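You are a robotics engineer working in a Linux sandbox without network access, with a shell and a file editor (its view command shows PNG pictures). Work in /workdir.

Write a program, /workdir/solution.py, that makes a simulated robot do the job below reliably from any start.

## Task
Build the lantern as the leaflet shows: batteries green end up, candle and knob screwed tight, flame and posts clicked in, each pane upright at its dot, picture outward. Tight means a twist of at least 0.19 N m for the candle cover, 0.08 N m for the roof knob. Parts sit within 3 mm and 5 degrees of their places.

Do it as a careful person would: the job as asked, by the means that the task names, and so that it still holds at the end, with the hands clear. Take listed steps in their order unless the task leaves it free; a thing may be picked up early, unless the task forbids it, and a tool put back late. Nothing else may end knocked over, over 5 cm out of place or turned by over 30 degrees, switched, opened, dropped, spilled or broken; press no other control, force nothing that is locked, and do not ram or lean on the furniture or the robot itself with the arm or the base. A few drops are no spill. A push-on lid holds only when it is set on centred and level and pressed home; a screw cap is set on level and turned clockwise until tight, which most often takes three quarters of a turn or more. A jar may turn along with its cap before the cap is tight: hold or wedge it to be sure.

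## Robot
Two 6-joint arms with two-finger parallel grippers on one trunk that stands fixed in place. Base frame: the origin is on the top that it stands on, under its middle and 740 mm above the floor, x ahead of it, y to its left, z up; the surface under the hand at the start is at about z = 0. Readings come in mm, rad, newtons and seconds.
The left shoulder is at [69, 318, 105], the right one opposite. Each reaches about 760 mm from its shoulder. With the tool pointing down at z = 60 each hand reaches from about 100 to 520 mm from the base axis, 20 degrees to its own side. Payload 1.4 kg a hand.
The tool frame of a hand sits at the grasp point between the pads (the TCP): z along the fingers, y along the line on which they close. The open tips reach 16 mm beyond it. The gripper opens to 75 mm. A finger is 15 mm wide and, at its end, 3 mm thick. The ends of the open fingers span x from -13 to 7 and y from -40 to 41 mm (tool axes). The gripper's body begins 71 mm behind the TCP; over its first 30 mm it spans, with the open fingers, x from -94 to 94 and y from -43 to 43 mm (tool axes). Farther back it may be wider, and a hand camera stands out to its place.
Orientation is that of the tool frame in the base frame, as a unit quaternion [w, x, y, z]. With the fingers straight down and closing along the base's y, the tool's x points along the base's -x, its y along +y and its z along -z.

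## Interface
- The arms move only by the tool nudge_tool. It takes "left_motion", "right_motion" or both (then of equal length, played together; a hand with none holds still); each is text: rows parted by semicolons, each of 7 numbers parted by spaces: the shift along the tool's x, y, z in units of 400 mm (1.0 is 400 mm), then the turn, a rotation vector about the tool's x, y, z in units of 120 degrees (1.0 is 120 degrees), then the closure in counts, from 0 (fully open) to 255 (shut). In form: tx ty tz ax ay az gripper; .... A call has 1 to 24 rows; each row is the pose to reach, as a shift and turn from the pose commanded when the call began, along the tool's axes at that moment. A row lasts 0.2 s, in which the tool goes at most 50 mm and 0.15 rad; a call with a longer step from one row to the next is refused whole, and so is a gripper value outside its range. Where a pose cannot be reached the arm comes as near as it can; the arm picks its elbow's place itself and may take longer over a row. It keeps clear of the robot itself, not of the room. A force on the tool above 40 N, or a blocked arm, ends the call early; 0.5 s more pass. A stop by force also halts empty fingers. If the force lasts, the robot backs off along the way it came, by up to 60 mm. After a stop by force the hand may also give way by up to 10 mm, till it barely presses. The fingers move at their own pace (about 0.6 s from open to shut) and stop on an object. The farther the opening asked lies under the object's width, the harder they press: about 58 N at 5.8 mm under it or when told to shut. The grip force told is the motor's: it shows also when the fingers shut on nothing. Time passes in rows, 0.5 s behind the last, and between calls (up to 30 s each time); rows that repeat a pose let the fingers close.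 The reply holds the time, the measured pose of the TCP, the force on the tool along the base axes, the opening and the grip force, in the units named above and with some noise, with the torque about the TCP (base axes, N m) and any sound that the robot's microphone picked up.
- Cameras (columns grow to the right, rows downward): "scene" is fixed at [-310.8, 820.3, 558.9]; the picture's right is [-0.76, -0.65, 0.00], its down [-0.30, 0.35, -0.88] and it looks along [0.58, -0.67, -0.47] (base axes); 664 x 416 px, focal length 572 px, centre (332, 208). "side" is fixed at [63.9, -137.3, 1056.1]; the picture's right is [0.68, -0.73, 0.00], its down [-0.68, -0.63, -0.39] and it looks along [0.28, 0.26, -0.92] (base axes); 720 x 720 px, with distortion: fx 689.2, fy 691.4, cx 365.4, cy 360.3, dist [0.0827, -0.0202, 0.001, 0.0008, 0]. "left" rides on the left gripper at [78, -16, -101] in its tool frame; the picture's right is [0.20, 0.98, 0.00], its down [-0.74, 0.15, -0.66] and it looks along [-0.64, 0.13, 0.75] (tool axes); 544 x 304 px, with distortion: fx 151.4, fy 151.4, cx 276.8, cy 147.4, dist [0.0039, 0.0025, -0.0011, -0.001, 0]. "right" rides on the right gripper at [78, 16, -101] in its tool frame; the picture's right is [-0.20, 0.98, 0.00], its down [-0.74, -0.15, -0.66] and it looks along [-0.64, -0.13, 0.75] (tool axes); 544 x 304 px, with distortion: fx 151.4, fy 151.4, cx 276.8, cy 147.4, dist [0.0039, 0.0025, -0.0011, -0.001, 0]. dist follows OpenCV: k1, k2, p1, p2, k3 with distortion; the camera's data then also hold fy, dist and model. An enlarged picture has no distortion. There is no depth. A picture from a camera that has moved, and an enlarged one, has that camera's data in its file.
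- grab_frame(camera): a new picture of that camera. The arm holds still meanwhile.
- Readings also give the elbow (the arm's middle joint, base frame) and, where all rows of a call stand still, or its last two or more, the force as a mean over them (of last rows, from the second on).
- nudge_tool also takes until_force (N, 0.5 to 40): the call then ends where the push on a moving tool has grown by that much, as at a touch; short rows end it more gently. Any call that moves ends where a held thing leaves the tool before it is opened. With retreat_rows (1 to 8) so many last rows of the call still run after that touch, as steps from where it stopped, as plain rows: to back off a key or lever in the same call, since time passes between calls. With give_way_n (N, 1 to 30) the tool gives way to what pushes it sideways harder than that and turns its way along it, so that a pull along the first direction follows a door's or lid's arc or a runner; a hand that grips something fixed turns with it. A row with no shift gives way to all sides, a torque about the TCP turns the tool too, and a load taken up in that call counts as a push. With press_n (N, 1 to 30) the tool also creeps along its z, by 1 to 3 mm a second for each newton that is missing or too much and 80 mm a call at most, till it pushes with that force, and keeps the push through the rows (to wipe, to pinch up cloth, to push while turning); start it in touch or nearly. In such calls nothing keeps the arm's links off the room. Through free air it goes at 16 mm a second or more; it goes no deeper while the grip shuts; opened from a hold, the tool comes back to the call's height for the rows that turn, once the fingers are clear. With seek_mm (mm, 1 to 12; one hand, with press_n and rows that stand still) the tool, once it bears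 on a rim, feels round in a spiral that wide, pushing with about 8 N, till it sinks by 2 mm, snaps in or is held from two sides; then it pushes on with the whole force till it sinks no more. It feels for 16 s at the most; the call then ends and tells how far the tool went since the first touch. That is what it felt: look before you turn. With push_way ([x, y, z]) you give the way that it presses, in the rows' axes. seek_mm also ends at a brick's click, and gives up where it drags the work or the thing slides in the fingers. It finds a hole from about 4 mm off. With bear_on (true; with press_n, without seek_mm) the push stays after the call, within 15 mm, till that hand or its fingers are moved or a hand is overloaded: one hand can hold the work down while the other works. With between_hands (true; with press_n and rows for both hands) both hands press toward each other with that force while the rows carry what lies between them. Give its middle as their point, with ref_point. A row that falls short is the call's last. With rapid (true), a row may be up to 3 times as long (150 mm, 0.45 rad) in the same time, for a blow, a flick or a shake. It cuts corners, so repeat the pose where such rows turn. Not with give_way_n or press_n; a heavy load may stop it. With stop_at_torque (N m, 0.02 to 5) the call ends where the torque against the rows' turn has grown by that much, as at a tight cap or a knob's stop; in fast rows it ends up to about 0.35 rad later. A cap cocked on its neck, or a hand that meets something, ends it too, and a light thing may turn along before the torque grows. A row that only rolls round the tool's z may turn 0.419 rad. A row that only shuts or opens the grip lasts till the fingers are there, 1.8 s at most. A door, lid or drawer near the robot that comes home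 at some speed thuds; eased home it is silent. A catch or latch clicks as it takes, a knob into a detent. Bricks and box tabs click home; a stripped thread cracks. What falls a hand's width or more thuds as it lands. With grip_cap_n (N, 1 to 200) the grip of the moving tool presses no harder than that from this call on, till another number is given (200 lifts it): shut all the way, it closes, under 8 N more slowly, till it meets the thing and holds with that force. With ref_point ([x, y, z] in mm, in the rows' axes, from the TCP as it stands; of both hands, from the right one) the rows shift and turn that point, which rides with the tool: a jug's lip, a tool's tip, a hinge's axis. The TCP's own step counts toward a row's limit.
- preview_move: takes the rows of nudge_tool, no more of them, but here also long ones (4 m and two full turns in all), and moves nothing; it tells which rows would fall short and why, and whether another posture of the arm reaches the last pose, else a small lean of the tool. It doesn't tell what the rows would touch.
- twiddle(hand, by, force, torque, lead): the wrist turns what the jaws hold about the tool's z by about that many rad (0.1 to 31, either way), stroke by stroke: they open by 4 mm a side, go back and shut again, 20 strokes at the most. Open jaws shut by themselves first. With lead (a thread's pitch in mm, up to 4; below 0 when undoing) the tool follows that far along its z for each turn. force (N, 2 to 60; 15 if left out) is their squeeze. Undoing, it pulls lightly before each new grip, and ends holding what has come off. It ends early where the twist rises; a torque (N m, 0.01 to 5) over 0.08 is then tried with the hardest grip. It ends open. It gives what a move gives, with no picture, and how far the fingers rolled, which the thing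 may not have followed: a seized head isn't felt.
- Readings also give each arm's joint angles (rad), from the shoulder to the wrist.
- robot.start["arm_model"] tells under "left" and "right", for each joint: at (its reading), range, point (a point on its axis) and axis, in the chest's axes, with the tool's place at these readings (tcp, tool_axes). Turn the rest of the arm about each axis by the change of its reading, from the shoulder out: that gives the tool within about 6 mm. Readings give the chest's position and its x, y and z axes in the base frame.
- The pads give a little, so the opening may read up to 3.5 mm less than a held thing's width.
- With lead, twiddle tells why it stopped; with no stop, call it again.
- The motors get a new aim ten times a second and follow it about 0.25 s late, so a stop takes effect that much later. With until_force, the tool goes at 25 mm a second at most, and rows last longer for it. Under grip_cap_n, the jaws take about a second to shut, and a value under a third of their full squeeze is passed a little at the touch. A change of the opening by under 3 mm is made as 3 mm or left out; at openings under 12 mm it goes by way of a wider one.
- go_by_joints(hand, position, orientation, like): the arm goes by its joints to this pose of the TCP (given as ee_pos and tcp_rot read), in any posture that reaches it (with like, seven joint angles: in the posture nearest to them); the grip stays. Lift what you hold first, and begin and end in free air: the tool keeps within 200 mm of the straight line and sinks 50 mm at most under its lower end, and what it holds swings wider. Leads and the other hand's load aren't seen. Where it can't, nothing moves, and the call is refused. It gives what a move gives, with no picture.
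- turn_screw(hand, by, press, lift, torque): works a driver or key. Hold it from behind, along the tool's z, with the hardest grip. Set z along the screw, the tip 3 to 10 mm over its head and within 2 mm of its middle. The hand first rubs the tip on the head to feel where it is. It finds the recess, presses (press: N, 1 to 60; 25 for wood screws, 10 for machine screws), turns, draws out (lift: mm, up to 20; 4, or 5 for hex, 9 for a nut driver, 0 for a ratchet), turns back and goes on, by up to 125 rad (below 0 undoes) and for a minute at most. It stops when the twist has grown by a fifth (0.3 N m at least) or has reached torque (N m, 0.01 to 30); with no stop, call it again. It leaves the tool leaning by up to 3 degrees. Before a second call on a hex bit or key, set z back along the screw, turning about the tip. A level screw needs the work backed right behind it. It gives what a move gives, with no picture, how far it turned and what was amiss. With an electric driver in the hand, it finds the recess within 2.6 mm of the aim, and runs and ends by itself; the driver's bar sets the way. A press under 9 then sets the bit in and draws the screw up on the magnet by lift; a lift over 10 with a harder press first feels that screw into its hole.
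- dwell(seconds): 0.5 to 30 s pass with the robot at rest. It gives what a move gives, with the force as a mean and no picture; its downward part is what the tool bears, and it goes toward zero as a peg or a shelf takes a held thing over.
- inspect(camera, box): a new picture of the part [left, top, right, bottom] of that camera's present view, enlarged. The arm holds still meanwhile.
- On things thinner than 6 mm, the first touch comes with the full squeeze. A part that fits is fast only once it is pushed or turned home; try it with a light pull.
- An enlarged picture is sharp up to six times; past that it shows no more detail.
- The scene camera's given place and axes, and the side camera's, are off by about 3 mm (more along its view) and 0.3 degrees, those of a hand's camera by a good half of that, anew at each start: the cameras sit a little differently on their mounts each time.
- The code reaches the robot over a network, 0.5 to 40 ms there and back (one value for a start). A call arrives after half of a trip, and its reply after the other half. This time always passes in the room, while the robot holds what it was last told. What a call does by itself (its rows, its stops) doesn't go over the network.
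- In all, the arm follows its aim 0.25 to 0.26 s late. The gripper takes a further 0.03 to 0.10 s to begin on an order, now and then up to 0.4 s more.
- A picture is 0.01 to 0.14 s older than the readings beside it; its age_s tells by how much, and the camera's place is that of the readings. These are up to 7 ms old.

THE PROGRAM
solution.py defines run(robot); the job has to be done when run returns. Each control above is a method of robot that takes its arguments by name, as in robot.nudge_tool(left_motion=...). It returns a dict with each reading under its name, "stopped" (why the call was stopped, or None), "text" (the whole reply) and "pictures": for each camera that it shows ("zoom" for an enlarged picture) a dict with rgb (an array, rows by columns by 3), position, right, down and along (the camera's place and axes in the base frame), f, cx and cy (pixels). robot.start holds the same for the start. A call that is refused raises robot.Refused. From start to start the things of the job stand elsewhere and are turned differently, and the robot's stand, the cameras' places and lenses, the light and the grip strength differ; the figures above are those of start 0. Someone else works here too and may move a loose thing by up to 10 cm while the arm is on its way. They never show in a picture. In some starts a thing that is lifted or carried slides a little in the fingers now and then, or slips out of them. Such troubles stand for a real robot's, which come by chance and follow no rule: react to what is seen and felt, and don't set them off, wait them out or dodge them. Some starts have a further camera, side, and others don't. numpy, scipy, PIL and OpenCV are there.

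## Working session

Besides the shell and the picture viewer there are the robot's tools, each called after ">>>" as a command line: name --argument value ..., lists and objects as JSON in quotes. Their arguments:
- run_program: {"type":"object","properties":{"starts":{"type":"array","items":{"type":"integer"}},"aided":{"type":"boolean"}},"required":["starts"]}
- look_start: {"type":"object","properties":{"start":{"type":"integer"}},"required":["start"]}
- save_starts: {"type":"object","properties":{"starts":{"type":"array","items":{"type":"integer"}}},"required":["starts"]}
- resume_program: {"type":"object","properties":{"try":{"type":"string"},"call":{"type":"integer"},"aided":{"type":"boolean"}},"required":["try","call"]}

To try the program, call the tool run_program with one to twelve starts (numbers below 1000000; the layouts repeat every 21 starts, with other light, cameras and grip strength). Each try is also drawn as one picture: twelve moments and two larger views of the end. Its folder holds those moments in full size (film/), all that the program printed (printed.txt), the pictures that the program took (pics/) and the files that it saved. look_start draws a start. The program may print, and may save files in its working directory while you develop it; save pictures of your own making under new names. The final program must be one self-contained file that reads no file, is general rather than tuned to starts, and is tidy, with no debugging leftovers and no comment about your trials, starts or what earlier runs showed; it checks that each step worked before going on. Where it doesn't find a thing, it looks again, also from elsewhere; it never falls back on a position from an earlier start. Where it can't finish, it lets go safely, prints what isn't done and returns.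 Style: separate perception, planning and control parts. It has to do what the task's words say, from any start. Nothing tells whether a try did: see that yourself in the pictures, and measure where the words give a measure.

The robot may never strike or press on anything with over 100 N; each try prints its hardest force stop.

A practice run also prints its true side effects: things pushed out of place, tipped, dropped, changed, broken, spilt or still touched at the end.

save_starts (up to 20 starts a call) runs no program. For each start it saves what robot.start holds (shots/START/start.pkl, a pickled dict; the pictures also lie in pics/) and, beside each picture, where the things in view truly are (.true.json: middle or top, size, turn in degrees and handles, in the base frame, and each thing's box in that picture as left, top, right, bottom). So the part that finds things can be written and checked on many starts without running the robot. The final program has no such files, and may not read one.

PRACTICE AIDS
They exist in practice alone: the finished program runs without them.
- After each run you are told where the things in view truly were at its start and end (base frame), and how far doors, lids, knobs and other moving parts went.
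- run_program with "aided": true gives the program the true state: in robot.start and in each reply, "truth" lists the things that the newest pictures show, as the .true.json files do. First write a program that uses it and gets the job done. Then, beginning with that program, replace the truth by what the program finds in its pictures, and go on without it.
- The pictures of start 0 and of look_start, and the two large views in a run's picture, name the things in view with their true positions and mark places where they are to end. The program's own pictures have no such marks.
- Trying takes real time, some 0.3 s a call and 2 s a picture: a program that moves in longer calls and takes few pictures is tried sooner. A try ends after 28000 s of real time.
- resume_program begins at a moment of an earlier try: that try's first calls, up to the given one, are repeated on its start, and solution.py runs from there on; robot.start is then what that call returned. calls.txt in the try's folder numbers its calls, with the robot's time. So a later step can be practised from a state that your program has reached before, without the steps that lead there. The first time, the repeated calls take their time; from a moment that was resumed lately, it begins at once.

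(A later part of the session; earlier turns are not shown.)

```bash
cd /workdir; cat src/k_skills.py
```

```text
# ============================================================================
# Control: handling parts
# ============================================================================

def squeezed(kind, T, tool, grip):
    """Where a thing at T ends when the fingers of this tool close on it; one that is met askew may stay half so."""
    across = tool[:3, 1]
    T = about(apply(tool, (0, 0, 10)), turn_onto(T[:3, :3] @ (grip[:3, 1] * (1, 1, 0.5)), across)) @ T
    middle = apply(T, grip[:3, 3] if kind.folds else kind.holds[0][0])
    return shift(*across * ((tool[:3, 3] - middle) @ across)) @ T


class Worker:
    """Takes, carries and seats parts, looking before and after each move."""

    def __init__(self, belief, eyes, arms):
        self.belief, self.eyes, self.arms = belief, eyes, arms
        self.clicks_before, self.grip = 0, None

    # ---- looking

    def outline(self, thing):
        return apply(self.belief.frame(thing), thing.kind.corners)

    def check(self, cameras, thing):
        """Looks at a thing, which has to be about where it is believed to be."""
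        if self.eyes.look(cameras, [thing], self.outline(thing)).get(thing, 0) < Eyes.ENOUGH:
            raise Lost(thing)

    def watch(self, hand, point, things, postures_to_come):
        """Brings the other hand's camera to look at a point from the side."""
        belief, mate = self.belief, OTHER[hand]
        own = unit((self.eyes.eye(hand)[:3, 3] - point)[:2])

        def wish(offsets):
            distance = np.linalg.norm(offsets, axis=1)
            return ((distance - 200) / 110) ** 2 + ((offsets[:, 2] / distance - 0.45) / 0.3) ** 2 + 1.5 * (unit(offsets[:, :2]) @ own) ** 2

        room = Room(belief, mate, other=np.vstack([belief.posture(hand), postures_to_come]))
        goal = viewpoint(self.eyes, mate, [point], wish, room, belief.balls(hand), things, 32.0)
        if goal is not None:
            self.arms.go(mate, goal)

    def study_joint(self, cameras, thing, seat):
        """Looks at a part together with what it goes into."""
        mouth = seat.place(self.belief) @ shift(0, 0, seat.mouths[0] + thing.kind.low[2])
        points = np.vstack([self.outline(thing), apply(mouth, ring(max(thing.kind.radius, 45), 0))])
        return self.eyes.look(cameras, [thing] + seat.marks, points, 10)

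    def confirm(self, cameras, thing, seat, shares=()):
        """Studies a joint, and makes sure that both of its sides have been seen."""
        shares = dict(shares)
        for some in (cameras, ["scene", "side"]):
            for seen, share in self.study_joint(some, thing, seat).items():
                shares[seen] = max(share, shares.get(seen, 0))
            missing = [] if shares.get(thing, 0) >= Eyes.ENOUGH else [thing]
            if seat.marks and max(shares.get(mark, 0) for mark in seat.marks) < Eyes.ENOUGH:
                missing.insert(0, root_of(seat.parent))
            if not missing:
                return
        raise Lost(missing[0])

    def offset(self, thing, seat):
        """How far a part is from its seat: sideways at its worst corner, and in height."""
        kind = thing.kind
        T = inverse(seat.place(self.belief)) @ self.belief.frame(thing)
        feet = kind.corners[::2] if kind.folds else vec(0, 0, kind.low[2])[None]
        moves = apply(T, feet) - feet
        return float(np.linalg.norm(moves[:, :2], axis=1).max()), float(moves[:, 2].mean())

    def seated(self, seat):
        aside, height = self.offset(seat.occupant, seat)
        return aside < 2 and abs(height) < 1.5 and tilt_of(self.belief.frame(seat.occupant)) < 3.5 * DEG

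    def entered(self, seat):
        aside, height = self.offset(seat.occupant, seat)
        return aside < 2.5 and height < seat.mouths[-1] - 1.5 and tilt_of(self.belief.frame(seat.occupant)) < 8 * DEG

    def touched(self, thing, seat, much=1.0):
        """Allows for a part and the lantern having shifted in a contact."""
        if seat.parent is not None:
            self.belief.loosen(root_of(seat.parent), much * spreads(0.7, 0, 0, 0.01))
            if seat.parent.kind in (FRAME, ROOF):
                self.belief.loosen(seat.parent, much * spreads(0.2, 0.4, 0.003, 0.003))
        if thing.parent in HANDS:
            self.belief.loosen(thing, much * vec(0.4, 0.2, 0.4, 0.01, 0.02, 0.005), self.belief.frame(thing.parent) @ shift(0, 0, 6))

    # ---- taking and letting go

    def reach(self, hand, tool, opening=None):
        """Takes a hand to a pose, with the other one out of the way."""
        goal = self.arms.postures_for(hand, tool)[0]
        if travel(self.belief.posture(OTHER[hand]), REST) > 60:
            self.arms.go(OTHER[hand], REST)
        self.arms.go(hand, goal, opening)

    def grasp(self, thing, hand, grip):
        """Comes down on a thing by sight and shuts the fingers on it."""
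        belief, arms, kind = self.belief, self.arms, thing.kind

        def tool(height):
            return raised(belief.foot(hand), belief.frame(thing) @ grip, height)

        hover = float(hover_for(kind, belief.frame(thing), tool(0)))
        self.reach(hand, tool(hover), grasp_costs(belief, hand, thing, tool(0))[1])
        self.check([hand], thing)
        for height in (hover - 10, 10):
            arms.hover(hand, tool(height))
            self.check([hand], thing)
        arms.creep(hand, tool(8), tool(0), step=4)
        self.eyes.look([hand], [thing], self.outline(thing))
        self.shut(thing, hand)

    def shut(self, thing, hand):
        self.arms.set_opening(hand, 0)
        if abs(self.belief.opening[hand] - thing.kind.width + 1.5) > 3.5:
            raise Lost(thing)

    def take_hold(self, thing, hand, grip):
        """Takes in that a thing now rides between the fingers."""
        belief = self.belief
        T, self.grip = squeezed(thing.kind, belief.frame(thing), belief.frame(hand), grip), grip
        belief.put(thing, T, vec(0.7, 0.15, 0.7, 0.01, 0.03, 0.01), hand, belief.frame(hand) @ shift(0, 0, 6))
        belief.loosen(thing, abs(grip[2, 1]) * spreads(3, 0, 0, 0.5), shift(*apply(T, thing.kind.middle)))

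    def lift(self, hand, height):
        self.arms.hover(hand, *(raised(self.belief.foot(hand), self.belief.frame(hand), z) for z in (16, height)), step=9)

    def pick(self, thing, hand, grip):
        self.grasp(thing, hand, grip)
        self.take_hold(thing, hand, grip)
        self.lift(hand, 40)
        self.belief.jolt(thing, 0.3)
        self.eyes.look([hand], [thing], self.outline(thing))

    def let_go(self, thing, hand):
        """Opens the fingers and lifts them clear of a thing."""
        self.arms.set_opening(hand, release_for(thing.kind))
        self.lift(hand, float(hover_for(thing.kind, self.belief.frame(thing), self.belief.frame(hand))))

    def leave_in(self, thing, seat, height):
        """Takes in that a part now stands in its seat, at about this height."""
        self.belief.put(thing, seat.place(self.belief) @ shift(0, 0, height), spreads(0.6, 3, 0.02, 0.015), seat.parent)
        seat.occupant = thing

    def release(self, thing, seat):
        """Leaves a held part in its seat, and looks how it sits there."""
        hand = thing.parent
        self.leave_in(thing, seat, max(self.offset(thing, seat)[1], 0))
        self.arms.relax(hand)
        self.let_go(thing, hand)
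        self.touched(thing, seat)
        self.confirm([hand, OTHER[hand]], thing, seat)

    def withdraw(self, hand):
        """Lifts a hand straight up, with its fingers open if they hold nothing, until it is clear of things."""
        belief, arms = self.belief, self.arms
        if not belief.held(hand) and arms.closure[hand] == 255:
            arms.set_opening(hand, belief.opening[hand] + 14)
        room, tool = Room(belief, hand), belief.frame(hand)
        Q = eased_postures(room.foot, [shift(0, 0, z) @ tool for z in range(0, 160, 10)], room.error)
        Q = Q[:max(np.argmin(np.append(room.slack(Q) > 0.0, False)), 1)]
        gaps = room.clearance(np.nan_to_num(Q), 0.5)
        rise = 10 * np.argmax(np.minimum(gaps, 20))
        if rise:
            arms.line(hand, shift(0, 0, rise) @ tool, step=8)

    def find_in_hand(self, thing):
        """Looks how a thing has slid in the fingers."""
        for much in (1.0, 2.0):
            self.belief.jolt(thing, much)
            if self.eyes.look([thing.parent], [thing], self.outline(thing), 25).get(thing, 0) >= Eyes.ENOUGH:
                return
        raise Lost(thing)

    def unload(self, hand):
        """Lays what a hand holds on a free spot of the table."""
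        belief, thing = self.belief, self.belief.held(hand)
        if thing is None:
            return
        T = belief.frame(thing)
        spots = free_spots(belief, Solid(box_corners((150, 450), (-450, 450), (-9, 9))), thing.kind.radius + 25, [thing], 40)
        places = shift(0, 0, 0.3 - apply(T, thing.kind.points)[:, 2].min()) @ shift(-T[0, 3], -T[1, 3]) @ T
        places = np.array([standing(x, y, 0, yaw) @ places for x, y, _ in spots for yaw in np.arange(6) * math.pi / 3]).reshape(-1, 4, 4)
        cost = rate(Room(belief, hand, ignore=[thing], other=REST), places @ inverse(thing.local), 10, 40, least=-1)
        if not np.isfinite(cost).any():
            raise Trouble(f"no place for the {thing.kind.name}")
        self.set_down(thing, places[cost.argmin()])

    # ---- seating

    def tool_for(self, thing, seat, height):
        return seat.place(self.belief) @ shift(0, 0, height) @ inverse(thing.local)

    def approach(self, thing, seat):
        """Brings a held part over its seat, turned as suits the arm, with the other hand watching."""
        belief, hand, kind, top = self.belief, thing.parent, thing.kind, seat.mouths[0]
        room = Room(belief, hand, release_for(kind), ignore=[thing], other=REST)
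        tools = seat.place(belief) @ likenesses(kind) @ inverse(thing.local)
        cost = rate(room, tools, top + 2, top + 14, least=-3) + 0.1 * np.abs(np.nan_to_num(postures(room.foot, tools)[:, 5]))
        if not np.isfinite(cost).any():
            raise Trouble(f"the {kind.name} cannot reach its seat in this grip")
        seat.local = seat.local @ likenesses(kind)[cost.argmin()]
        self.reach(hand, self.tool_for(thing, seat, top + 14))
        self.touched(thing, seat, 2)
        shares = self.study_joint([hand], thing, seat)
        if seat.marks:
            lower = postures(room.foot, np.array([self.tool_for(thing, seat, z) for z in (0, top / 2)]))
            self.watch(hand, apply(seat.place(belief), (0, 0, top + kind.low[2])), [thing, seat.parent], lower)
            self.confirm([OTHER[hand]], thing, seat, shares)

    def gauge(self, thing, seat, touched=0.0):
        """Looks with both hands' cameras how far a held part is from its seat, after a contact that was so hard."""
        self.touched(thing, seat, touched)
        self.study_joint([thing.parent, OTHER[thing.parent]], thing, seat)
        return self.offset(thing, seat)

    def aim(self, thing, seat, mouth):
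        """Brings a held part to hang just over an opening, well centred. Tells its height."""
        self.arms.hover(thing.parent, self.tool_for(thing, seat, mouth + 4.5), step=8)
        for leeway in (0.0, 0.15, 0.3, np.inf):
            aside, height = self.gauge(thing, seat)
            trace("aim", (aside, height - mouth))
            if aside < seat.play + leeway and height < mouth + 6.5 + leeway:
                return height
            self.arms.creep(thing.parent, self.tool_for(thing, seat, mouth + 3))

    def enter(self, thing, seat, mouth):
        """Feels a held part into an opening, lifting and aiming anew when it lands on the rim."""
        arms, hand, snug = self.arms, thing.parent, thing.kind in (FLAME, KNOB)
        for _ in range(8):
            height = self.aim(thing, seat, mouth)
            arms.creep(hand, self.tool_for(thing, seat, height - 0.5), self.tool_for(thing, seat, mouth - 4.5))
            for newtons in (0, 4, 8):
                if newtons:
                    arms.press(hand, apply(self.belief.frame(thing), (0, 0, 0)), newtons)
                aside, height = self.gauge(thing, seat, 1)
                trace("down", newtons, (aside, height - mouth))
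                if height < mouth - 2.5 and aside < 2.5:
                    return
                if snug and (height < mouth - 0.8 and aside < 1.2 or newtons == 8 and aside < 0.6):
                    return
                if aside > seat.play + 0.8:
                    break
        raise Trouble(f"the {thing.kind.name} does not go in")

    def lower(self, thing, seat, goal):
        """Slides a part that has entered down to this height."""
        height = self.offset(thing, seat)[1]
        while height > goal + 30:
            self.arms.line(thing.parent, self.tool_for(thing, seat, height - 28), step=5)
            before, height = height, self.gauge(thing, seat, 1)[1]
            trace("lower", self.offset(thing, seat))
            if height > before - 8:
                raise Trouble(f"the {thing.kind.name} is stuck")
        self.arms.line(thing.parent, self.tool_for(thing, seat, goal), step=4)

    def push_home(self, thing, seat):
        """Pushes a held part down, harder each time, until it has clicked or has come to its floor."""
        arms, hand = self.arms, thing.parent
        for newtons in (12, 20, 27, 33) if seat.clicks else (3, 8, 16):
            stopped = arms.press(hand, apply(self.belief.frame(thing), (0, 0, 0)), newtons)
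            arms.relax(hand)
            height, clicked = self.gauge(thing, seat, 2)[1], arms.clicks > self.clicks_before
            trace("push", newtons, self.offset(thing, seat), clicked)
            if height < 1.5 and (clicked or not seat.clicks) or height < 0.5 and newtons > 30:
                return True
            if stopped:
                break
        return False

    def fasten(self, thing, seat):
        """Pushes or screws home a held part that is in its seat, and lets go of it."""
        seat.fast = False
        try:
            seat.fast = self.screw(thing, seat) if seat.twist else self.push_home(thing, seat)
        finally:
            if thing.parent in HANDS:
                self.release(thing, seat)

    def insert(self, thing, seat):
        """Takes a held part all the way into its seat, and leaves it there."""
        self.approach(thing, seat)
        self.clicks_before = self.arms.clicks
        for mouth in seat.mouths:
            if mouth != seat.mouths[0]:
                self.lower(thing, seat, mouth + 8)
            self.enter(thing, seat, mouth)
        if not seat.clicks and not seat.twist or self.offset(thing, seat)[1] > 7:
            self.lower(thing, seat, -2)
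        self.fasten(thing, seat)

    def refit(self, thing, seat, hand, grip):
        """Takes hold again of a part that is in its seat but not home, and fastens it."""
        belief = self.belief
        T = belief.frame(thing)
        lower = postures(belief.foot(hand), np.array([shift(0, 0, z) @ T @ grip for z in (0, 40)]))
        self.grasp(thing, hand, grip)
        self.take_hold(thing, hand, grip)
        seat.local = seat.local @ turn_z(yaw_of(inverse(seat.place(belief)) @ belief.frame(thing)) * (thing.kind.folds == 0))
        self.clicks_before = self.arms.clicks
        try:
            self.watch(hand, T[:3, 3], [thing, seat.parent], lower)
        finally:
            self.fasten(thing, seat)

    def set_down(self, thing, place):
        """Sets a held part down on the table."""
        seat = Seat(thing.kind, None, place)
        self.approach(thing, seat)
        hand = thing.parent
        self.arms.hover(hand, self.tool_for(thing, seat, 7))
        self.arms.line(hand, self.tool_for(thing, seat, -2.5), step=2)
        self.arms.relax(hand)
        self.belief.put(thing, place, spreads(3, 0.3, 0.01, 0.06))
        self.let_go(thing, hand)
        self.check([hand], thing)

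    def shift_over(self, thing, hand, grip, place):
        """Moves a part to another place on the table."""
        self.pick(thing, hand, grip)
        self.set_down(thing, place)

    # ---- turning

    def arc(self, tool, centre, angle, room):
        """Poses of a tool round an upright axis, as far toward this angle as the arm has room."""
        steps = np.arange(1, int(abs(angle) / 0.1) + 1) * math.copysign(0.1, angle)
        tools = shift(*centre) @ turns(2, steps) @ shift(*-centre) @ tool
        Q = postures(room.foot, tools)
        able = (room.slack(Q) > 0.05) & (Q[:, 2] > 0.5) & (room.clearance(np.nan_to_num(Q)) > 2)
        return tools[:np.argmin(np.append(able, False))]

    def swing(self, hand, tools, centre, newtons=0.0):
        """Follows tool poses while pushing down at a point."""
        arms = self.arms
        arms.anchor(hand)
        aims = arms.aims_for(hand, tools) + [arms.bend(hand, q, centre, newtons) for q in postures(self.belief.foot(hand), tools)]
        rows = [arms.aim[hand]]
        for aim in aims:
            count = math.ceil(max(gap_between(*link_frames(arm_foot(hand), np.array([rows[-1], aim]))[-1]) / vec(40, 0.135)))
            rows += list(np.linspace(rows[-1], aim, max(count, 1) + 1)[1:])
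        return arms.play(hand, rows[1:])

    def regrip(self, thing, seat, room):
        """Lets go of a part on its thread and takes it again as far back as the arm goes."""
        belief, arms, hand = self.belief, self.arms, thing.parent

        def facing():
            T = belief.frame(thing)
            return T @ turn_z(yaw_of(inverse(T) @ belief.frame(hand) @ inverse(self.grip)))

        arms.relax(hand)
        belief.put(thing, seat.place(belief) @ shift(0, 0, self.offset(thing, seat)[1]), spreads(0.2, 0.4, 0.005), seat.parent)
        seat.occupant = thing
        arms.set_opening(hand, open_for(thing.kind))
        T = facing()
        tools = self.arc(T @ self.grip, T[:3, 3], 4.2, room)
        if len(tools):
            self.swing(hand, tools, T[:3, 3])
        self.touched(thing, seat)
        self.confirm([OTHER[hand], hand], thing, seat)
        thing.local = inverse(belief.frame(seat.parent)) @ facing()
        arms.creep(hand, belief.frame(thing) @ self.grip)
        self.shut(thing, hand)
        self.take_hold(thing, hand, self.grip)

    def screw(self, thing, seat):
        """Turns a held part down its thread until it stands still under the seat's twist.

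        The hand's push holds the lantern on the table, so the twist stays below what turns the lantern along.
        """
        belief, hand, base = self.belief, thing.parent, root_of(seat.parent)
        room = Room(belief, hand, open_for(thing.kind), ignore=[thing])
        firm = 45 * seat.twist - 2
        newtons, turned, height = 4.0, 0.0, self.offset(thing, seat)[1]
        while turned < 30 + 75 / seat.pitch and newtons < firm + 13:
            centre, free = belief.frame(thing)[:3, 3], ((height - 0.6) / seat.pitch - 0.25) * 2 * math.pi
            span = 0.25 if newtons >= firm else np.clip(free / 2, 0.5, 4.2)
            tools = self.arc(belief.frame(hand), centre, -span - 0.01, room)
            stroke = 0.1 * len(tools)
            turned += stroke + 0.1
            if len(tools) >= 2:
                before, along = inverse(belief.frame(base)) @ belief.frame(thing), 0.3 * stroke * (stroke < 0.8)
                self.swing(hand, tools, centre, newtons)
                felt = self.arms.reply[hand + "_ft_torque"][2]
                belief.put(base, belief.frame(base) @ turn_z(-along), spreads(1.5, 0.1, 0.002, max(along, 0.05)))
                self.touched(thing, seat)
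                self.confirm([OTHER[hand], hand], thing, seat)
                gained = stroke + wrap(yaw_of(before) - yaw_of(inverse(belief.frame(base)) @ belief.frame(thing)) - stroke)
                height = self.offset(thing, seat)[1]
                trace("screw", (stroke, gained, felt, height))
                if gained < 0.3 * stroke:
                    if newtons >= firm and (felt >= seat.twist or newtons > firm + 3):
                        return height < 2
                    newtons = max(newtons + 4, firm)
                elif height < 0.3 * seat.pitch - 0.1 or gained < 0.7 * stroke:
                    newtons = max(newtons, firm)
            if stroke < span - 0.1:
                self.regrip(thing, seat, room)
        return False

    def slide(self, base, handles, goal):
        """Slides the lantern over the table to a pose, by one of the handles."""
        belief, arms = self.belief, self.arms
        for stretch in range(5):
            distance, angle = gap_between(belief.frame(base), goal)
            if distance < 10 and angle < 0.12:
                return
            hand, handle, grip, path = plan_slide(belief, base, handles, goal)
            if hand is None and stretch:
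                return
            if hand is None:
                raise Trouble("the lantern cannot be slid")
            self.grasp(handle, hand, grip)
            start, tool = belief.frame(base), belief.frame(hand)
            self.swing(hand, path @ inverse(path[0]) @ tool, tool[:3, 3])
            arms.relax(hand)
            belief.put(base, flattened(belief.frame(hand) @ inverse(tool) @ start), spreads(3, 0.1, 0.002, 0.04))
            self.let_go(handle, hand)
            self.check([hand, "scene"], base)
            trace("slid", gap_between(belief.frame(base), goal))
```

```bash
cd /workdir; cat src/i_plan.py
```

```text
# ============================================================================
# Planning: room to move, routes, grips and viewpoints
# ============================================================================

REST = vec(0.0, -0.75, 1.75, 1.1, 0.0, 0.0)

# Read postures of the left arm from which its camera overlooks the table; the right arm's are their mirror images.
SURVEY = np.array([(-0.4, -0.6, 1.8, 1.3, 0.3, -1.2), (-0.9, 0.1, 1.2, 1.2, 0.2, -1.7), (0.1, -0.1, 1.4, 1.3, -0.1, -1.5),
                   (0.7, 0.2, 0.7, 1.3, -0.1, -1.7), (1.4, -0.5, 2.0, 1.2, 0.8, -1.7)])


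class Room:
    """The obstacles for one arm, as now believed, with the hand at some opening and perhaps carrying something."""

    FAR = 45.0

    def __init__(self, belief, hand, opening=None, load=None, ignore=(), other=None, extra=()):
        """load is (kind, pose in the tool's frame); other holds postures of the other arm (default: as it stands)."""
        self.foot = belief.foot(hand)
        self.error = belief.joint_error(hand)
        held = belief.held(hand)
        if load is None and held is not None and held not in ignore:
            load = held.kind, held.local
        self.tool_balls = self.filled(hand, belief.opening[hand] if opening is None else opening, load)
        bodies = [(np.eye(4), solid) for solid in belief.fixtures] + list(extra)
        for thing in belief.things:
            if thing not in ignore and thing.parent not in HANDS:
                bodies += [(belief.frame(thing), solid) for solid in thing.kind.shape.solids]
        self.bodies = []
        for T, solid in bodies:
            corners = apply(T, solid.corners)
            self.bodies.append((solid.planes @ inverse(T), corners.min(0), corners.max(0)))
        mate = OTHER[hand]
        other = belief.posture(mate)[None] if other is None else np.reshape(other, (-1, 6))
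        carried = belief.held(mate)
        balls = self.filled(mate, belief.opening[mate], carried and (carried.kind, carried.local))
        centres, radii = arm_balls(belief.foot(mate), other, balls)
        self.mate = centres.reshape(-1, 3), np.tile(radii, len(other))
        if len(other):
            self.mate = self.coarse(*self.mate)

    @staticmethod
    def filled(hand, opening, load):
        balls = hand_balls(hand, opening)
        if load:
            points = apply(load[1], load[0].points)
            balls = np.vstack([np.column_stack([points, np.ones(len(points))]), balls])
        return balls

    @staticmethod
    def coarse(centres, radii):
        """Fewer, larger balls in place of the small ones."""
        small = radii < 14
        cells = np.unique(np.round(centres[small] / 24), axis=0) * 24
        return np.vstack([cells, centres[~small]]), np.concatenate([np.full(len(cells), 20.0), radii[~small]])

    def slack(self, Q):
        """How far postures stay inside the joints' ranges."""
        read = Q - self.error
        return np.nan_to_num(np.minimum(read - JOINT_LOW, JOINT_HIGH - read).min(-1), nan=-9.0)

    def clearance(self, Q, floor=1.0):
        """For a stack of postures: the least distance to anything, up to FAR; that to the table counts times floor."""
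        Q = np.reshape(Q, (-1, 6))
        centres, radii = arm_balls(self.foot, Q, self.tool_balls)
        fixed = len(LINK_BALLS[0]) + 1
        points, radii = centres[:, :-fixed].reshape(-1, 3), np.tile(radii[:-fixed], len(Q))
        gaps = np.minimum(self.gaps(points, radii), (points[:, 2] - radii) * floor).reshape(len(Q), -1)
        gaps[:, 1 - len(LINK_BALLS[1]):] *= 3
        least, folded = gaps.min(1), Q[:, 2] > 1.4
        if folded.any():
            least[folded] = np.minimum(least[folded], self.own_gap(Q[folded]))
        return least

    def own_gap(self, Q):
        """How far the hand stays from its own shoulder and upper arm, as the robot's guard reckons it from its readings."""
        centres, radii = arm_balls(self.foot, Q - self.error, self.tool_balls)
        own, tool = len(LINK_BALLS[0]) + len(LINK_BALLS[1]), len(self.tool_balls)
        gaps = np.linalg.norm(centres[:, :tool, None] - centres[:, None, -own:], axis=-1) - radii[:tool, None] - radii[-own:]
        return gaps.min((1, 2)) + 3

    def gaps(self, points, radii):
        """For each ball: the distance to the nearest body or to the other arm, up to FAR."""
        gaps, reach = np.full(len(points), self.FAR), radii + self.FAR
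        top, bottom = points + reach[:, None], points - reach[:, None]
        extent = bottom.min(0), top.max(0)
        for planes, low, high in self.bodies:
            if (extent[0] < high).all() and (extent[1] > low).all():
                near = np.flatnonzero((bottom[:, 2] < high[2]) & (bottom[:, 0] < high[0]) & (top[:, 0] > low[0]))
                near = near[(bottom[near, 1] < high[1]) & (top[near, 1] > low[1])]
                if len(near):
                    gaps[near] = np.minimum(gaps[near], (points[near] @ planes[:, :3].T + planes[:, 3]).max(1) - radii[near])
        others, sizes = self.mate
        near = ((others + sizes[:, None] > extent[0]) & (others - sizes[:, None] < extent[1])).all(1)
        if near.any():
            gaps = np.minimum(gaps, (cdist(points, others[near]) - sizes[near]).min(1) - radii - 10)
        return gaps


TRAVEL = vec(380, 380, 330, 230, 170, 110)


def travel(a, b):
    """About how far the hand goes between postures."""
    return np.linalg.norm((a - b) * TRAVEL, axis=-1)


def route(room, start, goal, margin=26.0):
    """Postures from start to goal whose straight joins keep clear; None if there are none."""
    ends = np.array([start, goal])
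    floor = 0.36
    tight = room.clearance(ends, floor)

    def clear(Q):
        need = np.minimum(margin, (np.minimum(0.7 * tight, tight) - 1 + 0.16 * travel(Q[:, None], ends)).min(1))
        return room.clearance(Q, floor) >= need

    def joined(a, b):
        Q = np.linspace(a, b, int(travel(a, b) / 14) + 3)[1:-1]
        return clear(Q[len(Q) // 8::4]).all() and clear(Q).all()

    if joined(start, goal):
        return ends
    rng = np.random.default_rng(0)
    lifts = [vec(0, -up, -bend, 0.6 * bend, 0, 0) for up in (0.12, 0.25, 0.45, 0.7) for bend in (-0.5 * up, 0, 0.7 * up)]
    nodes = [q + lift for q in (start, goal, (start + goal) / 2) for lift in lifts]
    nodes += [np.concatenate([q[:1], REST[1:4], q[4:]]) for q in ends]
    for spread in (0.0, 0.15, 0.35, 0.7):
        drawn = [nodes[k] + spread * rng.standard_normal(6) for k in rng.integers(len(nodes), size=50 if spread else 0)]
        drawn += [q + 0.4 * spread * rng.standard_normal(6) for q in ends for _ in range(12 if spread else 0)]
        Q = np.clip(nodes + drawn, JOINT_LOW + room.error + 0.03, JOINT_HIGH + room.error - 0.03)
        Q = np.vstack([ends, Q[clear(Q)]])
        cost, known = travel(Q[:, None], Q) + 40, set()
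        for _ in range(260):
            distance, before = dijkstra(cost, indices=0, return_predecessors=True)
            if not np.isfinite(distance[1]):
                break
            path = [1]
            while path[0]:
                path.insert(0, before[path[0]])
            steps = [step for step in zip(path, path[1:]) if step not in known]
            if not steps:
                return Q[path]
            if joined(*Q[list(steps[0])]):
                known.add(steps[0])
            else:
                cost[steps[0]] = cost[steps[0][::-1]] = 0
    return None


def grip_pose(point, bite, tilt):
    """The tool's pose in a part's frame; a positive tilt takes the camera's side down."""
    return shift(*point) @ turn_y(-tilt) @ DOWNWARD @ shift(*-pad_point(bite))


def grips_of(kind):
    """All grips of a kind, as poses of the tool in its frame, leaving out those that its symmetry gives."""
    sides = (0, math.pi) if kind.folds == 1 else (0,)
    return [turn_z(side) @ grip_pose(point, bite, tilt * DEG) for side in sides for point, bite in kind.holds for tilt in kind.tilts]


def likenesses(kind):
    """The turns about its z that leave a kind alike."""
    count = kind.folds or 24
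    return turns(2, np.arange(count) * 2 * math.pi / count)


def levelled(kind, T):
    """The same pose, but with a lying round thing rolled so that its y is level."""
    return along(T[:3, 2], T[:3, 3], UP) if kind.folds == 0 and tilt_of(T) > 0.7 else T


def raised(foot, tools, heights, straight=16.0):
    """Tool poses higher up; close to the arm's foot they slant away from it beyond the straight part."""
    tools, heights = np.array(tools), np.asarray(heights, float)[..., None]
    out, across = (tools[..., :3, 3] - foot[:3, 3]) * (1, 1, 0), tools[..., :3, 1]
    slant = unit(out) * np.clip((130 - np.linalg.norm(out, axis=-1, keepdims=True)) / 80, 0, 0.7)
    slant -= across * (slant * across).sum(-1, keepdims=True)
    tools[..., :3, 3] += heights * UP + np.maximum(heights - straight, 0) * slant
    return tools


def rate(room, tools, straight, lift=0.0, least=1.5):
    """The cost of working at each tool pose: the tool has to rise so far straight up, and to the lift with a lean at most."""
    shape, top = np.shape(tools)[:-2], raised(room.foot, tools, np.maximum(lift, straight), straight)
    stack = np.array([postures(room.foot, shift(0, 0, share * straight) @ tools) for share in (0, 0.5, 1)])
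    slack = room.slack(stack).min(0)
    cost = np.full(len(slack), np.inf)
    able = np.flatnonzero((slack > 0.05) & (stack[:, :, 2].min(0) > 0.5))
    if len(able):
        Q, above = stack[0, able], eased_postures(room.foot, top.reshape(-1, 4, 4)[able], room.error)
        gap = np.where(room.slack(above) > 0.02, room.clearance(Q), -np.inf)
        free = gap > least
        if free.any():
            gap[free] = np.minimum(gap[free], room.clearance(above[free]))
        comfort = 2 * np.maximum(1 - slack[able] / 0.25, 0) ** 2 + np.maximum(1 - room.slack(above) / 0.25, 0) ** 2
        comfort += 0.25 * Q[:, 4] ** 2 + 0.08 * Q[:, 5] ** 2 + 1.5 * np.maximum(1.1 - Q[:, 2], 0) ** 2
        comfort += 3 * np.maximum(1 - (gap - least) / 9, 0) ** 2
        cost[able] = np.where(gap > least, comfort, np.inf)
    return cost.reshape(shape)


VIEW_POSTURES = np.random.default_rng(2).uniform((-1.9, -1.1, 0.6, -1.35, -1.25, -1.8), (1.9, 1.3, 2.7, 1.35, 1.25, 1.8), (70000, 6))


def viewpoint(eyes, hand, points, wish, room, screens=((), ()), ignore=(), margin=30.0):
    """A posture from which a hand's camera sees the points; wish(offsets of the eye) gives the cost of each place.

    screens holds further balls that block the view.
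    """
    belief, lens = eyes.belief, eyes.lenses[hand]
    now = belief.posture(hand)
    Q = np.vstack([now, VIEW_POSTURES])
    mount = inverse(belief.frame(hand)) @ eyes.eye(hand)
    cameras = link_frames(room.foot, Q)[-1] @ mount
    middle = np.mean(points, axis=0)
    local = np.einsum("nji,nj->ni", cameras[:, :3, :3], middle - cameras[:, :3, 3])
    cost = wish(cameras[:, :3, 3] - middle) + travel(Q, now) / 900 + 0.8 * (1 - unit(local)[:, 2]) + 0.25
    cost[0] -= 0.45
    order = np.flatnonzero(lens.inside(lens.project(local), 35))
    order = order[np.argsort(cost[order])[:900]]
    own = [(inverse(mount) @ shift(0, side * FULL_OPENING / 2, 0), FINGER_KINDS[side].shape.solids, 9.0) for side in (-1, 1)]
    order = order[~hidden(local[order], own + [(inverse(mount), PALM, 12.0)])]
    things = [(belief.frame(t), t.kind.shape.solids) for t in belief.things if t.parent not in HANDS and t not in ignore]
    for point in points:
        bodies = [(shift(*-point) @ T, solids, 1.0) for T, solids in things]
        balls = np.reshape(screens[0], (-1, 3)) - point, np.asarray(screens[1], float)
        cost[order] += 3.0 / len(points) * hidden(cameras[order, :3, 3] - point, bodies, balls)
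    order = order[np.argsort(cost[order])]
    for at in range(0, len(order), 60):
        batch = order[at:at + 60]
        free = room.clearance(Q[batch]) >= margin
        if free.any():
            return Q[batch[free][0]]
    return None


class Seat:
    """Where a part belongs: its pose on a parent (None is the table), and how it is made fast there.

    mouths are the heights over that pose at which it enters an opening, the highest first, and play is how
    well it has to be aimed at them; marks are the things that show where the seat is; twist, in N m, and
    pitch are for a thread.
    """

    def __init__(self, kind, parent, local, mouths=(0.0,), play=1.0, marks=(), clicks=False, twist=0.0, pitch=0.0, name=None):
        self.kind, self.name, self.parent, self.local = kind, name or kind.name, parent, local
        self.mouths, self.play, self.marks = mouths, play, list(marks)
        self.clicks, self.twist, self.pitch = clicks, twist, pitch
        self.occupant, self.fast = None, False

    def place(self, belief):
        return belief.frame(self.parent) @ self.local


def open_for(kind):
    return min(kind.width + 18, FULL_OPENING)


def release_for(kind):
    return min(kind.width + 9, FULL_OPENING)


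def hover_for(kind, T, tools):
    """How far above these tool poses the fingertips are clear of a thing at T."""
    return np.maximum(apply(T, kind.points)[:, 2].max() - tools[..., 2, 3] + 30, 36)


SKEWS = (0, -15, 15, -30, 30, -40, 40, -50, 50)


def gripping(kind, T, skews=(0,)):
    """The tool's poses on a thing at T, by its likenesses and its grips; a lying round thing may also be met askew."""
    level, ways, grips = levelled(kind, T), likenesses(kind), np.array(grips_of(kind))
    if level is T:
        return T @ ways[:, None] @ grips
    hold = apply(level, kind.holds[0][0])
    return np.array([about(hold, turn_z(skew * DEG)) @ level @ way @ grips for skew in skews for way in ways[::len(ways) // 2]])


def grasp_costs(belief, hand, thing, tools):
    """The cost of coming down on a thing at these tool poses, and the opening for it: narrow only where room is short."""
    lift = hover_for(thing.kind, belief.frame(thing), tools)
    for opening in (open_for(thing.kind), release_for(thing.kind)):
        cost = rate(Room(belief, hand, opening, other=REST), tools, 16, lift)
        if np.isfinite(cost).any():
            break
    return cost, opening


def pick_costs(belief, hand, thing, skews=(0,)):
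    """For each grip of a thing: the least cost of taking it so, and that grip as the thing now stands."""
    T = belief.frame(thing)
    tools = gripping(thing.kind, T, skews)
    cost = grasp_costs(belief, hand, thing, tools)[0] + 12 * np.abs(tools[..., :3, 1] @ T[:3, 2])
    return cost.min(0), inverse(T) @ tools[cost.argmin(0), np.arange(cost.shape[1])]


def place_costs(room, kind, grips, places, height):
    """For places (any leading axes), likenesses and grips: the cost of lowering the thing from that height."""
    turned = np.asarray(places)[..., None, None, :, :] @ likenesses(kind)[:, None]
    tools = turned @ np.array(grips)
    lever = tools[..., :2, 3] - tools[..., :2, :3] @ WRIST_TO_TCP - turned[..., :2, 3]
    return rate(room, tools, height + 7, max(height + 14, 36)) + 0.6 * (lever ** 2).sum(-1) / 150 ** 2


def seat_costs(belief, hand, thing, seat):
    """For each grip of a thing: the least cost of seating it so."""
    kind = thing.kind
    room = Room(belief, hand, release_for(kind), ignore=[thing], other=REST)
    return place_costs(room, kind, grips_of(kind), seat.place(belief), seat.mouths[0]).min(0)


def plan_transfer(belief, thing, seat):
    """The best way to bring a thing to its seat in one grip: cost, hand and grip."""
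    plans = []
    for hand in HANDS:
        cost, grips = pick_costs(belief, hand, thing)
        if np.isfinite(cost).any():
            cost = cost + seat_costs(belief, hand, thing, seat)
        plans.append((cost.min(), hand, grips[cost.argmin()]))
    return min(plans, key=lambda plan: plan[0])


def plan_regrip(belief, thing):
    """The best way to take hold of a thing where it is: cost, hand and grip."""
    plans = [(cost.min(), hand, grips[cost.argmin()]) for hand in HANDS for cost, grips in [pick_costs(belief, hand, thing)]]
    return min(plans, key=lambda plan: plan[0])


def free_spots(belief, area, radius, ignore, pitch):
    """Places on the table, inside the area's outline, with a free circle of this radius."""
    low, high = area.corners.min(0), area.corners.max(0)
    spots = np.array([(x, y, 0) for x in np.arange(low[0], high[0], pitch) for y in np.arange(low[1], high[1], pitch)])
    spots = spots[area.distance(spots) <= 0]
    room = Room(belief, "left", ignore=ignore, other=REST)
    disc = np.vstack([ring(share * radius, z, count=int(share * radius / 2) + 1) for share in (0, 0.35, 0.7, 1) for z in (7, 22)])
    points = (spots[:, None] + disc).reshape(-1, 3)
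    return spots[room.gaps(points, np.zeros(len(points))).reshape(len(spots), -1).min(1) > 8]


def plan_stopover(belief, thing, seat, area):
    """The best way to set a thing down elsewhere on the table so that a second grip seats it: cost, hand, grip and place."""
    kind, T = thing.kind, belief.frame(thing)
    lying = tilt_of(T) > 0.7
    attitude = turn_y(math.pi / 2) if lying else np.eye(4)
    attitude = shift(0, 0, 0.3 - apply(attitude, kind.points)[:, 2].min()) @ attitude @ shift(0, 0, -kind.middle[2] * lying)
    spots = free_spots(belief, area, max(kind.radius, 25) + 10, [thing], 45)
    yaws = np.arange(0, 360 if lying else 360 // (kind.folds or 360), 30) * DEG
    places = np.array([standing(x, y, 0, yaw) @ attitude for x, y, _ in spots for yaw in yaws])
    if not len(places):
        return np.inf, None, None, None
    tools = np.array([gripping(kind, place) for place in places])
    firsts, onward = [], np.full(len(places), np.inf)
    for hand in HANDS:
        (taking, grips), seating = pick_costs(belief, hand, thing, SKEWS), seat_costs(belief, hand, thing, seat)
        useful = np.isfinite(taking) | np.isfinite(seating)
        there = np.full((len(places), len(useful)), np.inf)
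        if useful.any():
            some = tools[:, ::1 + tools.shape[1] // 10, useful]
            there[:, useful] = rate(Room(belief, hand, open_for(kind), ignore=[thing], other=REST), some, 16, 40).min(1)
        firsts.append((hand, grips, there + taking))
        onward = np.minimum(onward, (there + seating).min(1))
    plans = []
    for hand, grips, cost in firsts:
        k, g = np.unravel_index((cost + onward[:, None]).argmin(), cost.shape)
        plans.append((cost[k, g] + onward[k], hand, grips[g], places[k]))
    return min(plans, key=lambda plan: plan[0])


def slide_path(start, goal):
    """Poses of the lantern on its way over the table: first shifted, then turned."""
    move, turn = goal[:3, 3] - start[:3, 3], wrap(yaw_of(goal) - yaw_of(start))
    shifts = [shift(*share * move) @ start for share in np.linspace(0, 1, int(norm(move) / 9) + 2)]
    return np.array(shifts + [shifts[-1] @ turn_z(a) for a in np.linspace(0, turn, int(abs(turn) / 0.08) + 2)[1:]])


def plan_lantern(belief, base, thing, seat, area):
    """The best pose to slide the lantern to so that a thing can be seated in one grip: cost and pose."""
    kind, B = thing.kind, belief.frame(base)
    parts = [t for t in belief.things if root_of(t) is base]
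    spots = free_spots(belief, area, BASE.radius + 4, parts, 15)
    spots = spots[np.argsort(np.linalg.norm(spots - B[:3, 3], axis=1))]
    spots = spots[np.unique(np.round((spots - B[:3, 3]) / 45), axis=0, return_index=True)[1]]
    goals = [standing(x, y, 0, yaw_of(B) + a * DEG) for x, y, _ in spots for a in range(-165, 181, 15)]
    goals += [shift(x, y) @ B @ turn_z(a * DEG) for x in (-40, 0, 40) for y in (-40, 0, 40) for a in (-30, -15, 0, 15, 30)]
    goals = np.array([G for G in goals if norm(G[:3, 3] - B[:3, 3]) < 170])
    effort = np.array([0.5 + d / 90 + 0.25 * a for d, a in (gap_between(B, G) for G in goals)])
    cost = np.full(len(goals), np.inf)
    for hand in HANDS:
        taking = pick_costs(belief, hand, thing)[0]
        best = np.flatnonzero(np.isfinite(taking))
        if len(best):
            room = Room(belief, hand, release_for(kind), ignore=parts + [thing], other=REST)
            there = place_costs(room, kind, np.array(grips_of(kind))[best], goals @ inverse(B) @ seat.place(belief), seat.mouths[0])
            cost = np.minimum(cost, (there.min(1) + taking[best]).min(1))
    room, before, plans = Room(belief, "left", ignore=parts, other=REST), base.local, [(np.inf, None)]
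    rim = np.vstack([apply(turn_z(k * math.pi / 2), [(x, 70, z) for x in range(-70, 70, 7) for z in (7, 22)]) for k in range(4)])
    for k in np.argsort(cost + effort)[:150]:
        if len(plans) > 6 or cost[k] + effort[k] >= min(plan[0] for plan in plans):
            break
        points = np.vstack([apply(T, rim) for T in slide_path(B, goals[k])])
        gaps = room.gaps(points, np.zeros(len(points))).reshape(-1, len(rim)).min(1)
        if gaps.min() >= min(9, gaps[0] - 1):
            base.local = goals[k]
            plans.append((plan_transfer(belief, thing, seat)[0] + effort[k], goals[k]))
            base.local = before
    return min(plans, key=lambda plan: plan[0])


def plan_slide(belief, base, handles, goal):
    """The grip that slides the lantern farthest toward a pose: hand, handle, grip and the lantern's poses on the way."""
    path = slide_path(belief.frame(base), goal)
    motions = path @ inverse(path[0])
    parts = [t for t in belief.things if root_of(t) is base]
    plans = [(np.inf, None, None, None, None)]
    for hand, handle in itertools.product(HANDS, handles):
        T, opening = belief.frame(handle), open_for(handle.kind)
        tools = gripping(handle.kind, T).reshape(-1, 4, 4)
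        lift = hover_for(handle.kind, T, tools)
        first = rate(Room(belief, hand, opening, other=REST), tools, 16, lift) + 2 * (1 + tools[:, 2, 2])
        room = Room(belief, hand, opening, ignore=parts, other=REST)
        for k in np.argsort(first)[:12]:
            if np.isfinite(first[k]):
                costs = rate(room, motions @ tools[k], 16, lift[k])
                count = int(np.argmin(np.append(costs < 4, False)))
                if count > 2:
                    cost = first[k] + costs[count - 1] + (count < len(path)) * (3 + 6 * (1 - count / len(path)))
                    plans.append((cost, hand, handle, inverse(T) @ tools[k], path[:count]))
    return min(plans, key=lambda plan: plan[0])[1:]
```

```bash
cd /workdir; cat src/j_control.py src/l_scout.py
```

```text
# ============================================================================
# Control: moving the arms
# ============================================================================

class Trouble(Exception):
    """A step did not go as it should."""

    mended = False


class Lost(Trouble):
    """A thing is not where it was believed to be."""

    def __init__(self, thing):
        super().__init__(f"lost sight of the {thing.kind.name}")
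        self.thing = thing


class Dropped(Lost):
    """A thing has slipped out of the fingers."""


def quaternion_of(T):
    x, y, z, w = Rotation.from_matrix(T[:3, :3]).as_quat()
    return [w, x, y, z]


class Arms:
    """Sends motions, given in true poses and postures, and keeps the belief's readings up to date."""

    def __init__(self, robot, belief):
        self.robot, self.belief = robot, belief
        self.reply, self.clicks = robot.start, 0
        self.aim = {hand: belief.q[hand].copy() for hand in HANDS}
        self.sag = {hand: np.zeros(6) for hand in HANDS}
        self.closure = {hand: 0 for hand in HANDS}
        self.adrift = {hand: True for hand in HANDS}

    def _take(self, reply, approach=None):
        self.reply = reply
        self.belief.read(reply, approach)
        self.clicks += any(sound in reply["text"].partition("heard")[2] for sound in ("snap", "click"))
        return reply

    def play(self, hand, aims, closure=None, **options):
        """Plays rows of read postures. Tells why it stopped early, or None."""
        closures = np.broadcast_to(self.closure[hand] if closure is None else closure, len(aims))
        for at in range(0, len(aims), 24):
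            chunk = np.clip(aims[at:at + 24], JOINT_LOW + 0.004, JOINT_HIGH - 0.004)
            back = inverse(tool_pose(arm_foot(hand), self.aim[hand]))
            rows = ["%.6f %.6f %.6f %.6f %.6f %.6f %d" % (*twist_of(back @ T) / np.repeat([400, 120 * DEG], 3), c)
                    for T, c in zip(link_frames(arm_foot(hand), chunk)[-1], closures[at:at + 24])]
            reply = self.robot.nudge_tool(**{hand + "_motion": "; ".join(rows)}, **options)
            trail = np.vstack([self.belief.q[hand], chunk])
            apart = np.abs(trail - chunk[-1]) > 0.012
            last = len(trail) - 1 - np.argmax(apart[::-1], axis=0)
            came = np.where(apart.any(0), trail[last, np.arange(6)], self.belief.q[hand])
            self._take(reply, None if reply["stopped"] else {hand: came})
            self.closure[hand], self.aim[hand] = int(closures[at:at + 24][-1]), chunk[-1]
            stopped = reply["stopped"] or ("out of reach" if "out of reach" in reply["text"] else None)
            if stopped:
                self.aim[hand], self.adrift[hand] = self.belief.q[hand].copy(), True
            self.feel_loads()
            if stopped:
                return stopped
        return None

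    def feel_loads(self):
        """Makes sure that the fingers still stand on what they are believed to hold."""
        for hand in HANDS:
            held = self.belief.held(hand)
            if held and self.closure[hand] == 255 and self.belief.opening[hand] < max(held.kind.width - 7, 0.25):
                raise Dropped(held)

    def anchor(self, hand):
        """Makes the commanded pose known again, in free air, after the robot has changed it by itself."""
        if self.adrift[hand]:
            q = np.clip(self.belief.q[hand], JOINT_LOW + 0.02, JOINT_HIGH - 0.02)
            T = tool_pose(arm_foot(hand), q)
            try:
                self._take(self.robot.go_by_joints(hand=hand, position=T[:3, 3].tolist(), orientation=quaternion_of(T)))
            except self.robot.Refused:
                pass
            self.aim[hand], self.adrift[hand] = q, False

    def paced(self, hand, path, pace=1.0):
        """Rows along straight joins of read postures, easing in and out and slowing at corners."""
        rows = []
        for a, b in zip(path, path[1:]):
            tools = link_frames(arm_foot(hand), np.linspace(a, b, 9))[-1]
            need = max(max(d / 44, turn / 0.135) for d, turn in (gap_between(A, B) for A, B in zip(tools, tools[1:]))) * 8
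            need = max(need, np.abs(b - a).max() / 0.17) / pace
            speeds = np.ones(1) if need < 0.5 else np.concatenate([[0.55], np.ones(max(math.ceil(need - 0.95), 0)), [0.4]])
            rows += [a + share * (b - a) for share in np.cumsum(speeds) / speeds.sum()]
        return rows

    def follow(self, hand, path, closure=None, pace=1.0):
        """Goes from where the arm is through these true postures."""
        aims = [self.aim[hand]] + [self.belief.reading_for(hand, q) + self.sag[hand] for q in path]
        stopped = self.play(hand, self.paced(hand, aims, pace), closure)
        if stopped:
            raise Trouble(f"the {hand} arm was stopped on its way: {stopped}")

    def go(self, hand, goal, opening=None, margin=26.0, room=None):
        """Goes round all obstacles to a true posture."""
        belief = self.belief
        if opening is None and travel(belief.posture(hand), goal) < 1:
            return
        widest = max(belief.opening[hand], opening or 0)
        for share in (1.0, 0.6, 0.3):
            path = route(room or Room(belief, hand, widest), belief.posture(hand), goal, margin * share)
            if path is not None:
                self.anchor(hand)
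                return self.follow(hand, path[1:], None if opening is None else closure_for(opening), 0.5 + share / 2)
        raise Trouble(f"no free way for the {hand} arm")

    def postures_for(self, hand, tools):
        Q = eased_postures(self.belief.foot(hand), tools, self.belief.joint_error(hand))
        if np.isnan(Q).any():
            raise Trouble(f"out of the {hand} arm's reach")
        return Q

    def aims_for(self, hand, tools):
        return np.array([self.belief.reading_for(hand, q) for q in self.postures_for(hand, tools)]) + self.sag[hand]

    def line(self, hand, *goals, step=14.0, kept=0.0):
        """Moves the tool straight through true poses, by so many mm a row; each joint's command keeps up to so much of its lead."""
        self.anchor(hand)
        tools = [self.belief.frame(hand)]
        for goal in goals:
            distance, angle = gap_between(tools[-1], goal)
            count = max(1, math.ceil(max(distance / step, angle / 0.1)))
            tools += [blend(tools[-1], goal, (k + 1) / count) for k in range(count)]
        lead = self.aim[hand] - self.belief.q[hand] - self.sag[hand]
        kept = np.clip(lead, -kept, kept)
        return self.play(hand, self.aims_for(hand, tools[1:]) + np.linspace(lead, kept, len(tools))[1:])

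    def creep(self, hand, *goals, step=1.5):
        """A short, exact move from free air: the joints are taken to lag after it as they do before it."""
        return self.line(hand, *goals, step=step, kept=0.012)

    def hover(self, hand, *goals, step=14.0):
        """Moves straight through free air, and learns how far the arm stays behind its command there."""
        stopped = self.line(hand, *goals, step=step)
        if stopped == "out of reach" and gap_between(self.belief.frame(hand), goals[-1])[0] < 8:
            return
        if stopped:
            raise Trouble(f"the {hand} hand was stopped: {stopped}")
        lag = self.aim[hand] - self.belief.q[hand] - self.sag[hand]
        self.sag[hand] = np.clip(self.sag[hand] + lag - 0.8 * np.clip(lag, -0.007, 0.007), -0.04, 0.04)

    def bend(self, hand, posture, point, newtons, twist=0.0):
        """How far the command has to lead the soft joints to push down at a point, and to twist clockwise about it."""
        screws, force = joint_screws(self.belief.foot(hand), posture)[0], -newtons * UP
        return screws.T @ np.concatenate([force, np.cross(point, force) - 1000 * twist * UP]) / 1000 / JOINT_STIFFNESS

    def press(self, hand, point, newtons, twist=0.0):
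        """Pushes down at a point, and twists about it, from where the arm is."""
        self.anchor(hand)
        rest = self.belief.q[hand] + self.sag[hand]
        lead = self.bend(hand, self.belief.posture(hand), point, newtons, twist)
        return self.play(hand, self.paced(hand, [self.aim[hand], rest + lead], 0.25) + [rest + lead])

    def relax(self, hand):
        """Takes the command back to where the arm is."""
        self.anchor(hand)
        self.play(hand, self.paced(hand, [self.aim[hand], self.belief.q[hand] + self.sag[hand]], 0.6))

    def set_opening(self, hand, opening, **options):
        self.play(hand, [self.aim[hand]], closure_for(opening), **options)

    def wait(self, seconds):
        return self._take(self.robot.dwell(seconds=seconds))


def closure_for(opening):
    return int(round(255 * (1 - np.clip(opening / FULL_OPENING, 0, 1))))


# ============================================================================
# Control: taking the cameras round the table
# ============================================================================

class Scout:
    """Moves the hands' cameras until all things have been found."""

    def __init__(self, belief, eyes, arms):
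        self.belief, self.eyes, self.arms = belief, eyes, arms
        self.finder = Finder(belief, eyes)
        self.fixed = [camera for camera in eyes.lenses if camera not in HANDS]
        self.visits = []

    def study_fingers(self, hand):
        points = apply(self.belief.frame(hand), box_corners((-20, 7), (-55, 55), (-30, 16)))
        self.eyes.study(self.eyes.close_up(hand, points, 5), self.belief.fingers[hand].values(), jolts=False)

    def survey(self):
        """Finds the whole kit."""
        belief, arms, finder = self.belief, self.arms, self.finder
        for hand in HANDS:
            arms.anchor(hand)
            arms.follow(hand, [belief.posture(hand) - vec(0, 0.5, 0, 0, 0, 0), REST], closure=0)
        for hand in HANDS:
            for k, posture in enumerate(SURVEY):
                arms.go(hand, posture * vec(SIDE[hand], 1, 1, 1, SIDE[hand], SIDE[hand]), margin=36)
                finder.scan(self.eyes.panorama(hand))
                if k < 3:
                    self.study_fingers(hand)
            arms.go(hand, REST)
        for camera in self.fixed:
            finder.scan(self.eyes.panorama(camera))
        tried = []
        while finder.missing() and len(tried) < 24:
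            doubtful = [t for kind in finder.missing() for t in finder.loose(kind) if not finder.sure(t) and tried.count(t) < 3]
            tried.append(doubtful[0] if doubtful else None)
            self.peek(apply(belief.frame(tried[-1]), tried[-1].kind.middle) if doubtful else self.least_seen())
        if finder.missing():
            raise Trouble("not found: " + ", ".join(kind.name for kind in finder.missing()))
        finder.settle()

    def least_seen(self, centre=None, reach=160.0):
        """The spot that the cameras have seen least of, near a centre or near any known thing."""
        centres = [self.belief.frame(t)[:3, 3] for t in self.finder.loose() if t.kind is not BAR] if centre is None else [centre]
        beyond = np.maximum(cdist(TABLE_SPOTS, centres or [np.zeros(3)]).min(1) - reach, 0)
        best = np.argmin(self.finder.covered + beyond / 120)
        self.finder.covered += 0.5 * (np.linalg.norm(TABLE_SPOTS - TABLE_SPOTS[best], axis=1) < 70)
        return TABLE_SPOTS[best]

    def go_to_see(self, point, distance, steepness, ignore):
        """Brings a hand's camera to see a point from a side that has not been tried. Tells which hand, if any."""
        belief = self.belief
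        earlier = unit(np.reshape([eye for spot, eye in self.visits if norm(spot - point) < 80], (-1, 3)) - point)

        def wish(offsets):
            lengths, ways = np.linalg.norm(offsets, axis=1), unit(offsets)
            again = np.maximum((ways @ earlier.T).max(1, initial=0) - 0.8, 0)
            return ((lengths - distance) / 90) ** 2 + (np.maximum(steepness - ways[:, 2], 0) / 0.15) ** 2 + 25 * again

        near = "left" if point[1] > 0 else "right"
        for hand in sorted(HANDS, key=lambda h: (belief.held(h) is not None, h != near)):
            goal = viewpoint(self.eyes, hand, [point], wish, Room(belief, hand, other=REST), ignore=ignore, margin=40)
            if goal is not None:
                self.arms.go(OTHER[hand], REST)
                self.arms.go(hand, goal, margin=36)
                self.visits.append((point, self.eyes.eye(hand)[:3, 3]))
                return hand
        return None

    def peek(self, point, reach=0.0):
        """Scans the table round a point."""
        belief = self.belief
        ignore = [t for t in belief.things if root_of(t).lost or norm(apply(belief.frame(t), t.kind.middle) - point) < 30]
        hand = self.go_to_see(point, 280, 0.72, ignore)
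        if hand:
            self.finder.scan(self.eyes.panorama(hand), reach)

    def behold(self, thing):
        """Tells whether a thing shows on its parent, from one of several sides."""
        self.visits = []
        for _ in range(3):
            T = self.belief.frame(thing)
            hand = self.go_to_see(apply(T, thing.kind.middle + 0.3 * thing.kind.high * UP), 200, 0.4, [thing])
            if hand and self.eyes.look([hand], [thing, thing.parent], apply(T, thing.kind.corners), 30).get(thing, 0) >= 0.5:
                return True
        return False

    def recover(self, thing):
        """Finds again a thing on the table that has been moved or has fallen."""
        belief, finder = self.belief, self.finder
        last = belief.frame(thing)[:3, 3] * (1, 1, 0) + 10 * UP
        if thing.kind not in QUARRIES:
            raise Trouble(f"the {thing.kind.name} has fallen and cannot be taken up")
        thing.sightings, finder.covered[:], self.visits = [], 0, []
        belief.jolt(thing)
        for attempt in range(16):
            reach = 135 if attempt < 2 else 260 if attempt < 6 else 900
            if not thing.lost:
                self.peek(apply(belief.frame(thing), thing.kind.middle), reach)
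            elif attempt in (2, 6):
                for hand in HANDS:
                    self.arms.go(hand, REST)
                for camera in self.fixed:
                    finder.scan(self.eyes.panorama(camera), reach)
            else:
                self.peek(self.least_seen(last, reach / 2) if attempt else last, reach)
            if not thing.lost and finder.sure(thing):
                return finder.rest(thing)
        raise Trouble(f"the {thing.kind.name} is not to be found")
```

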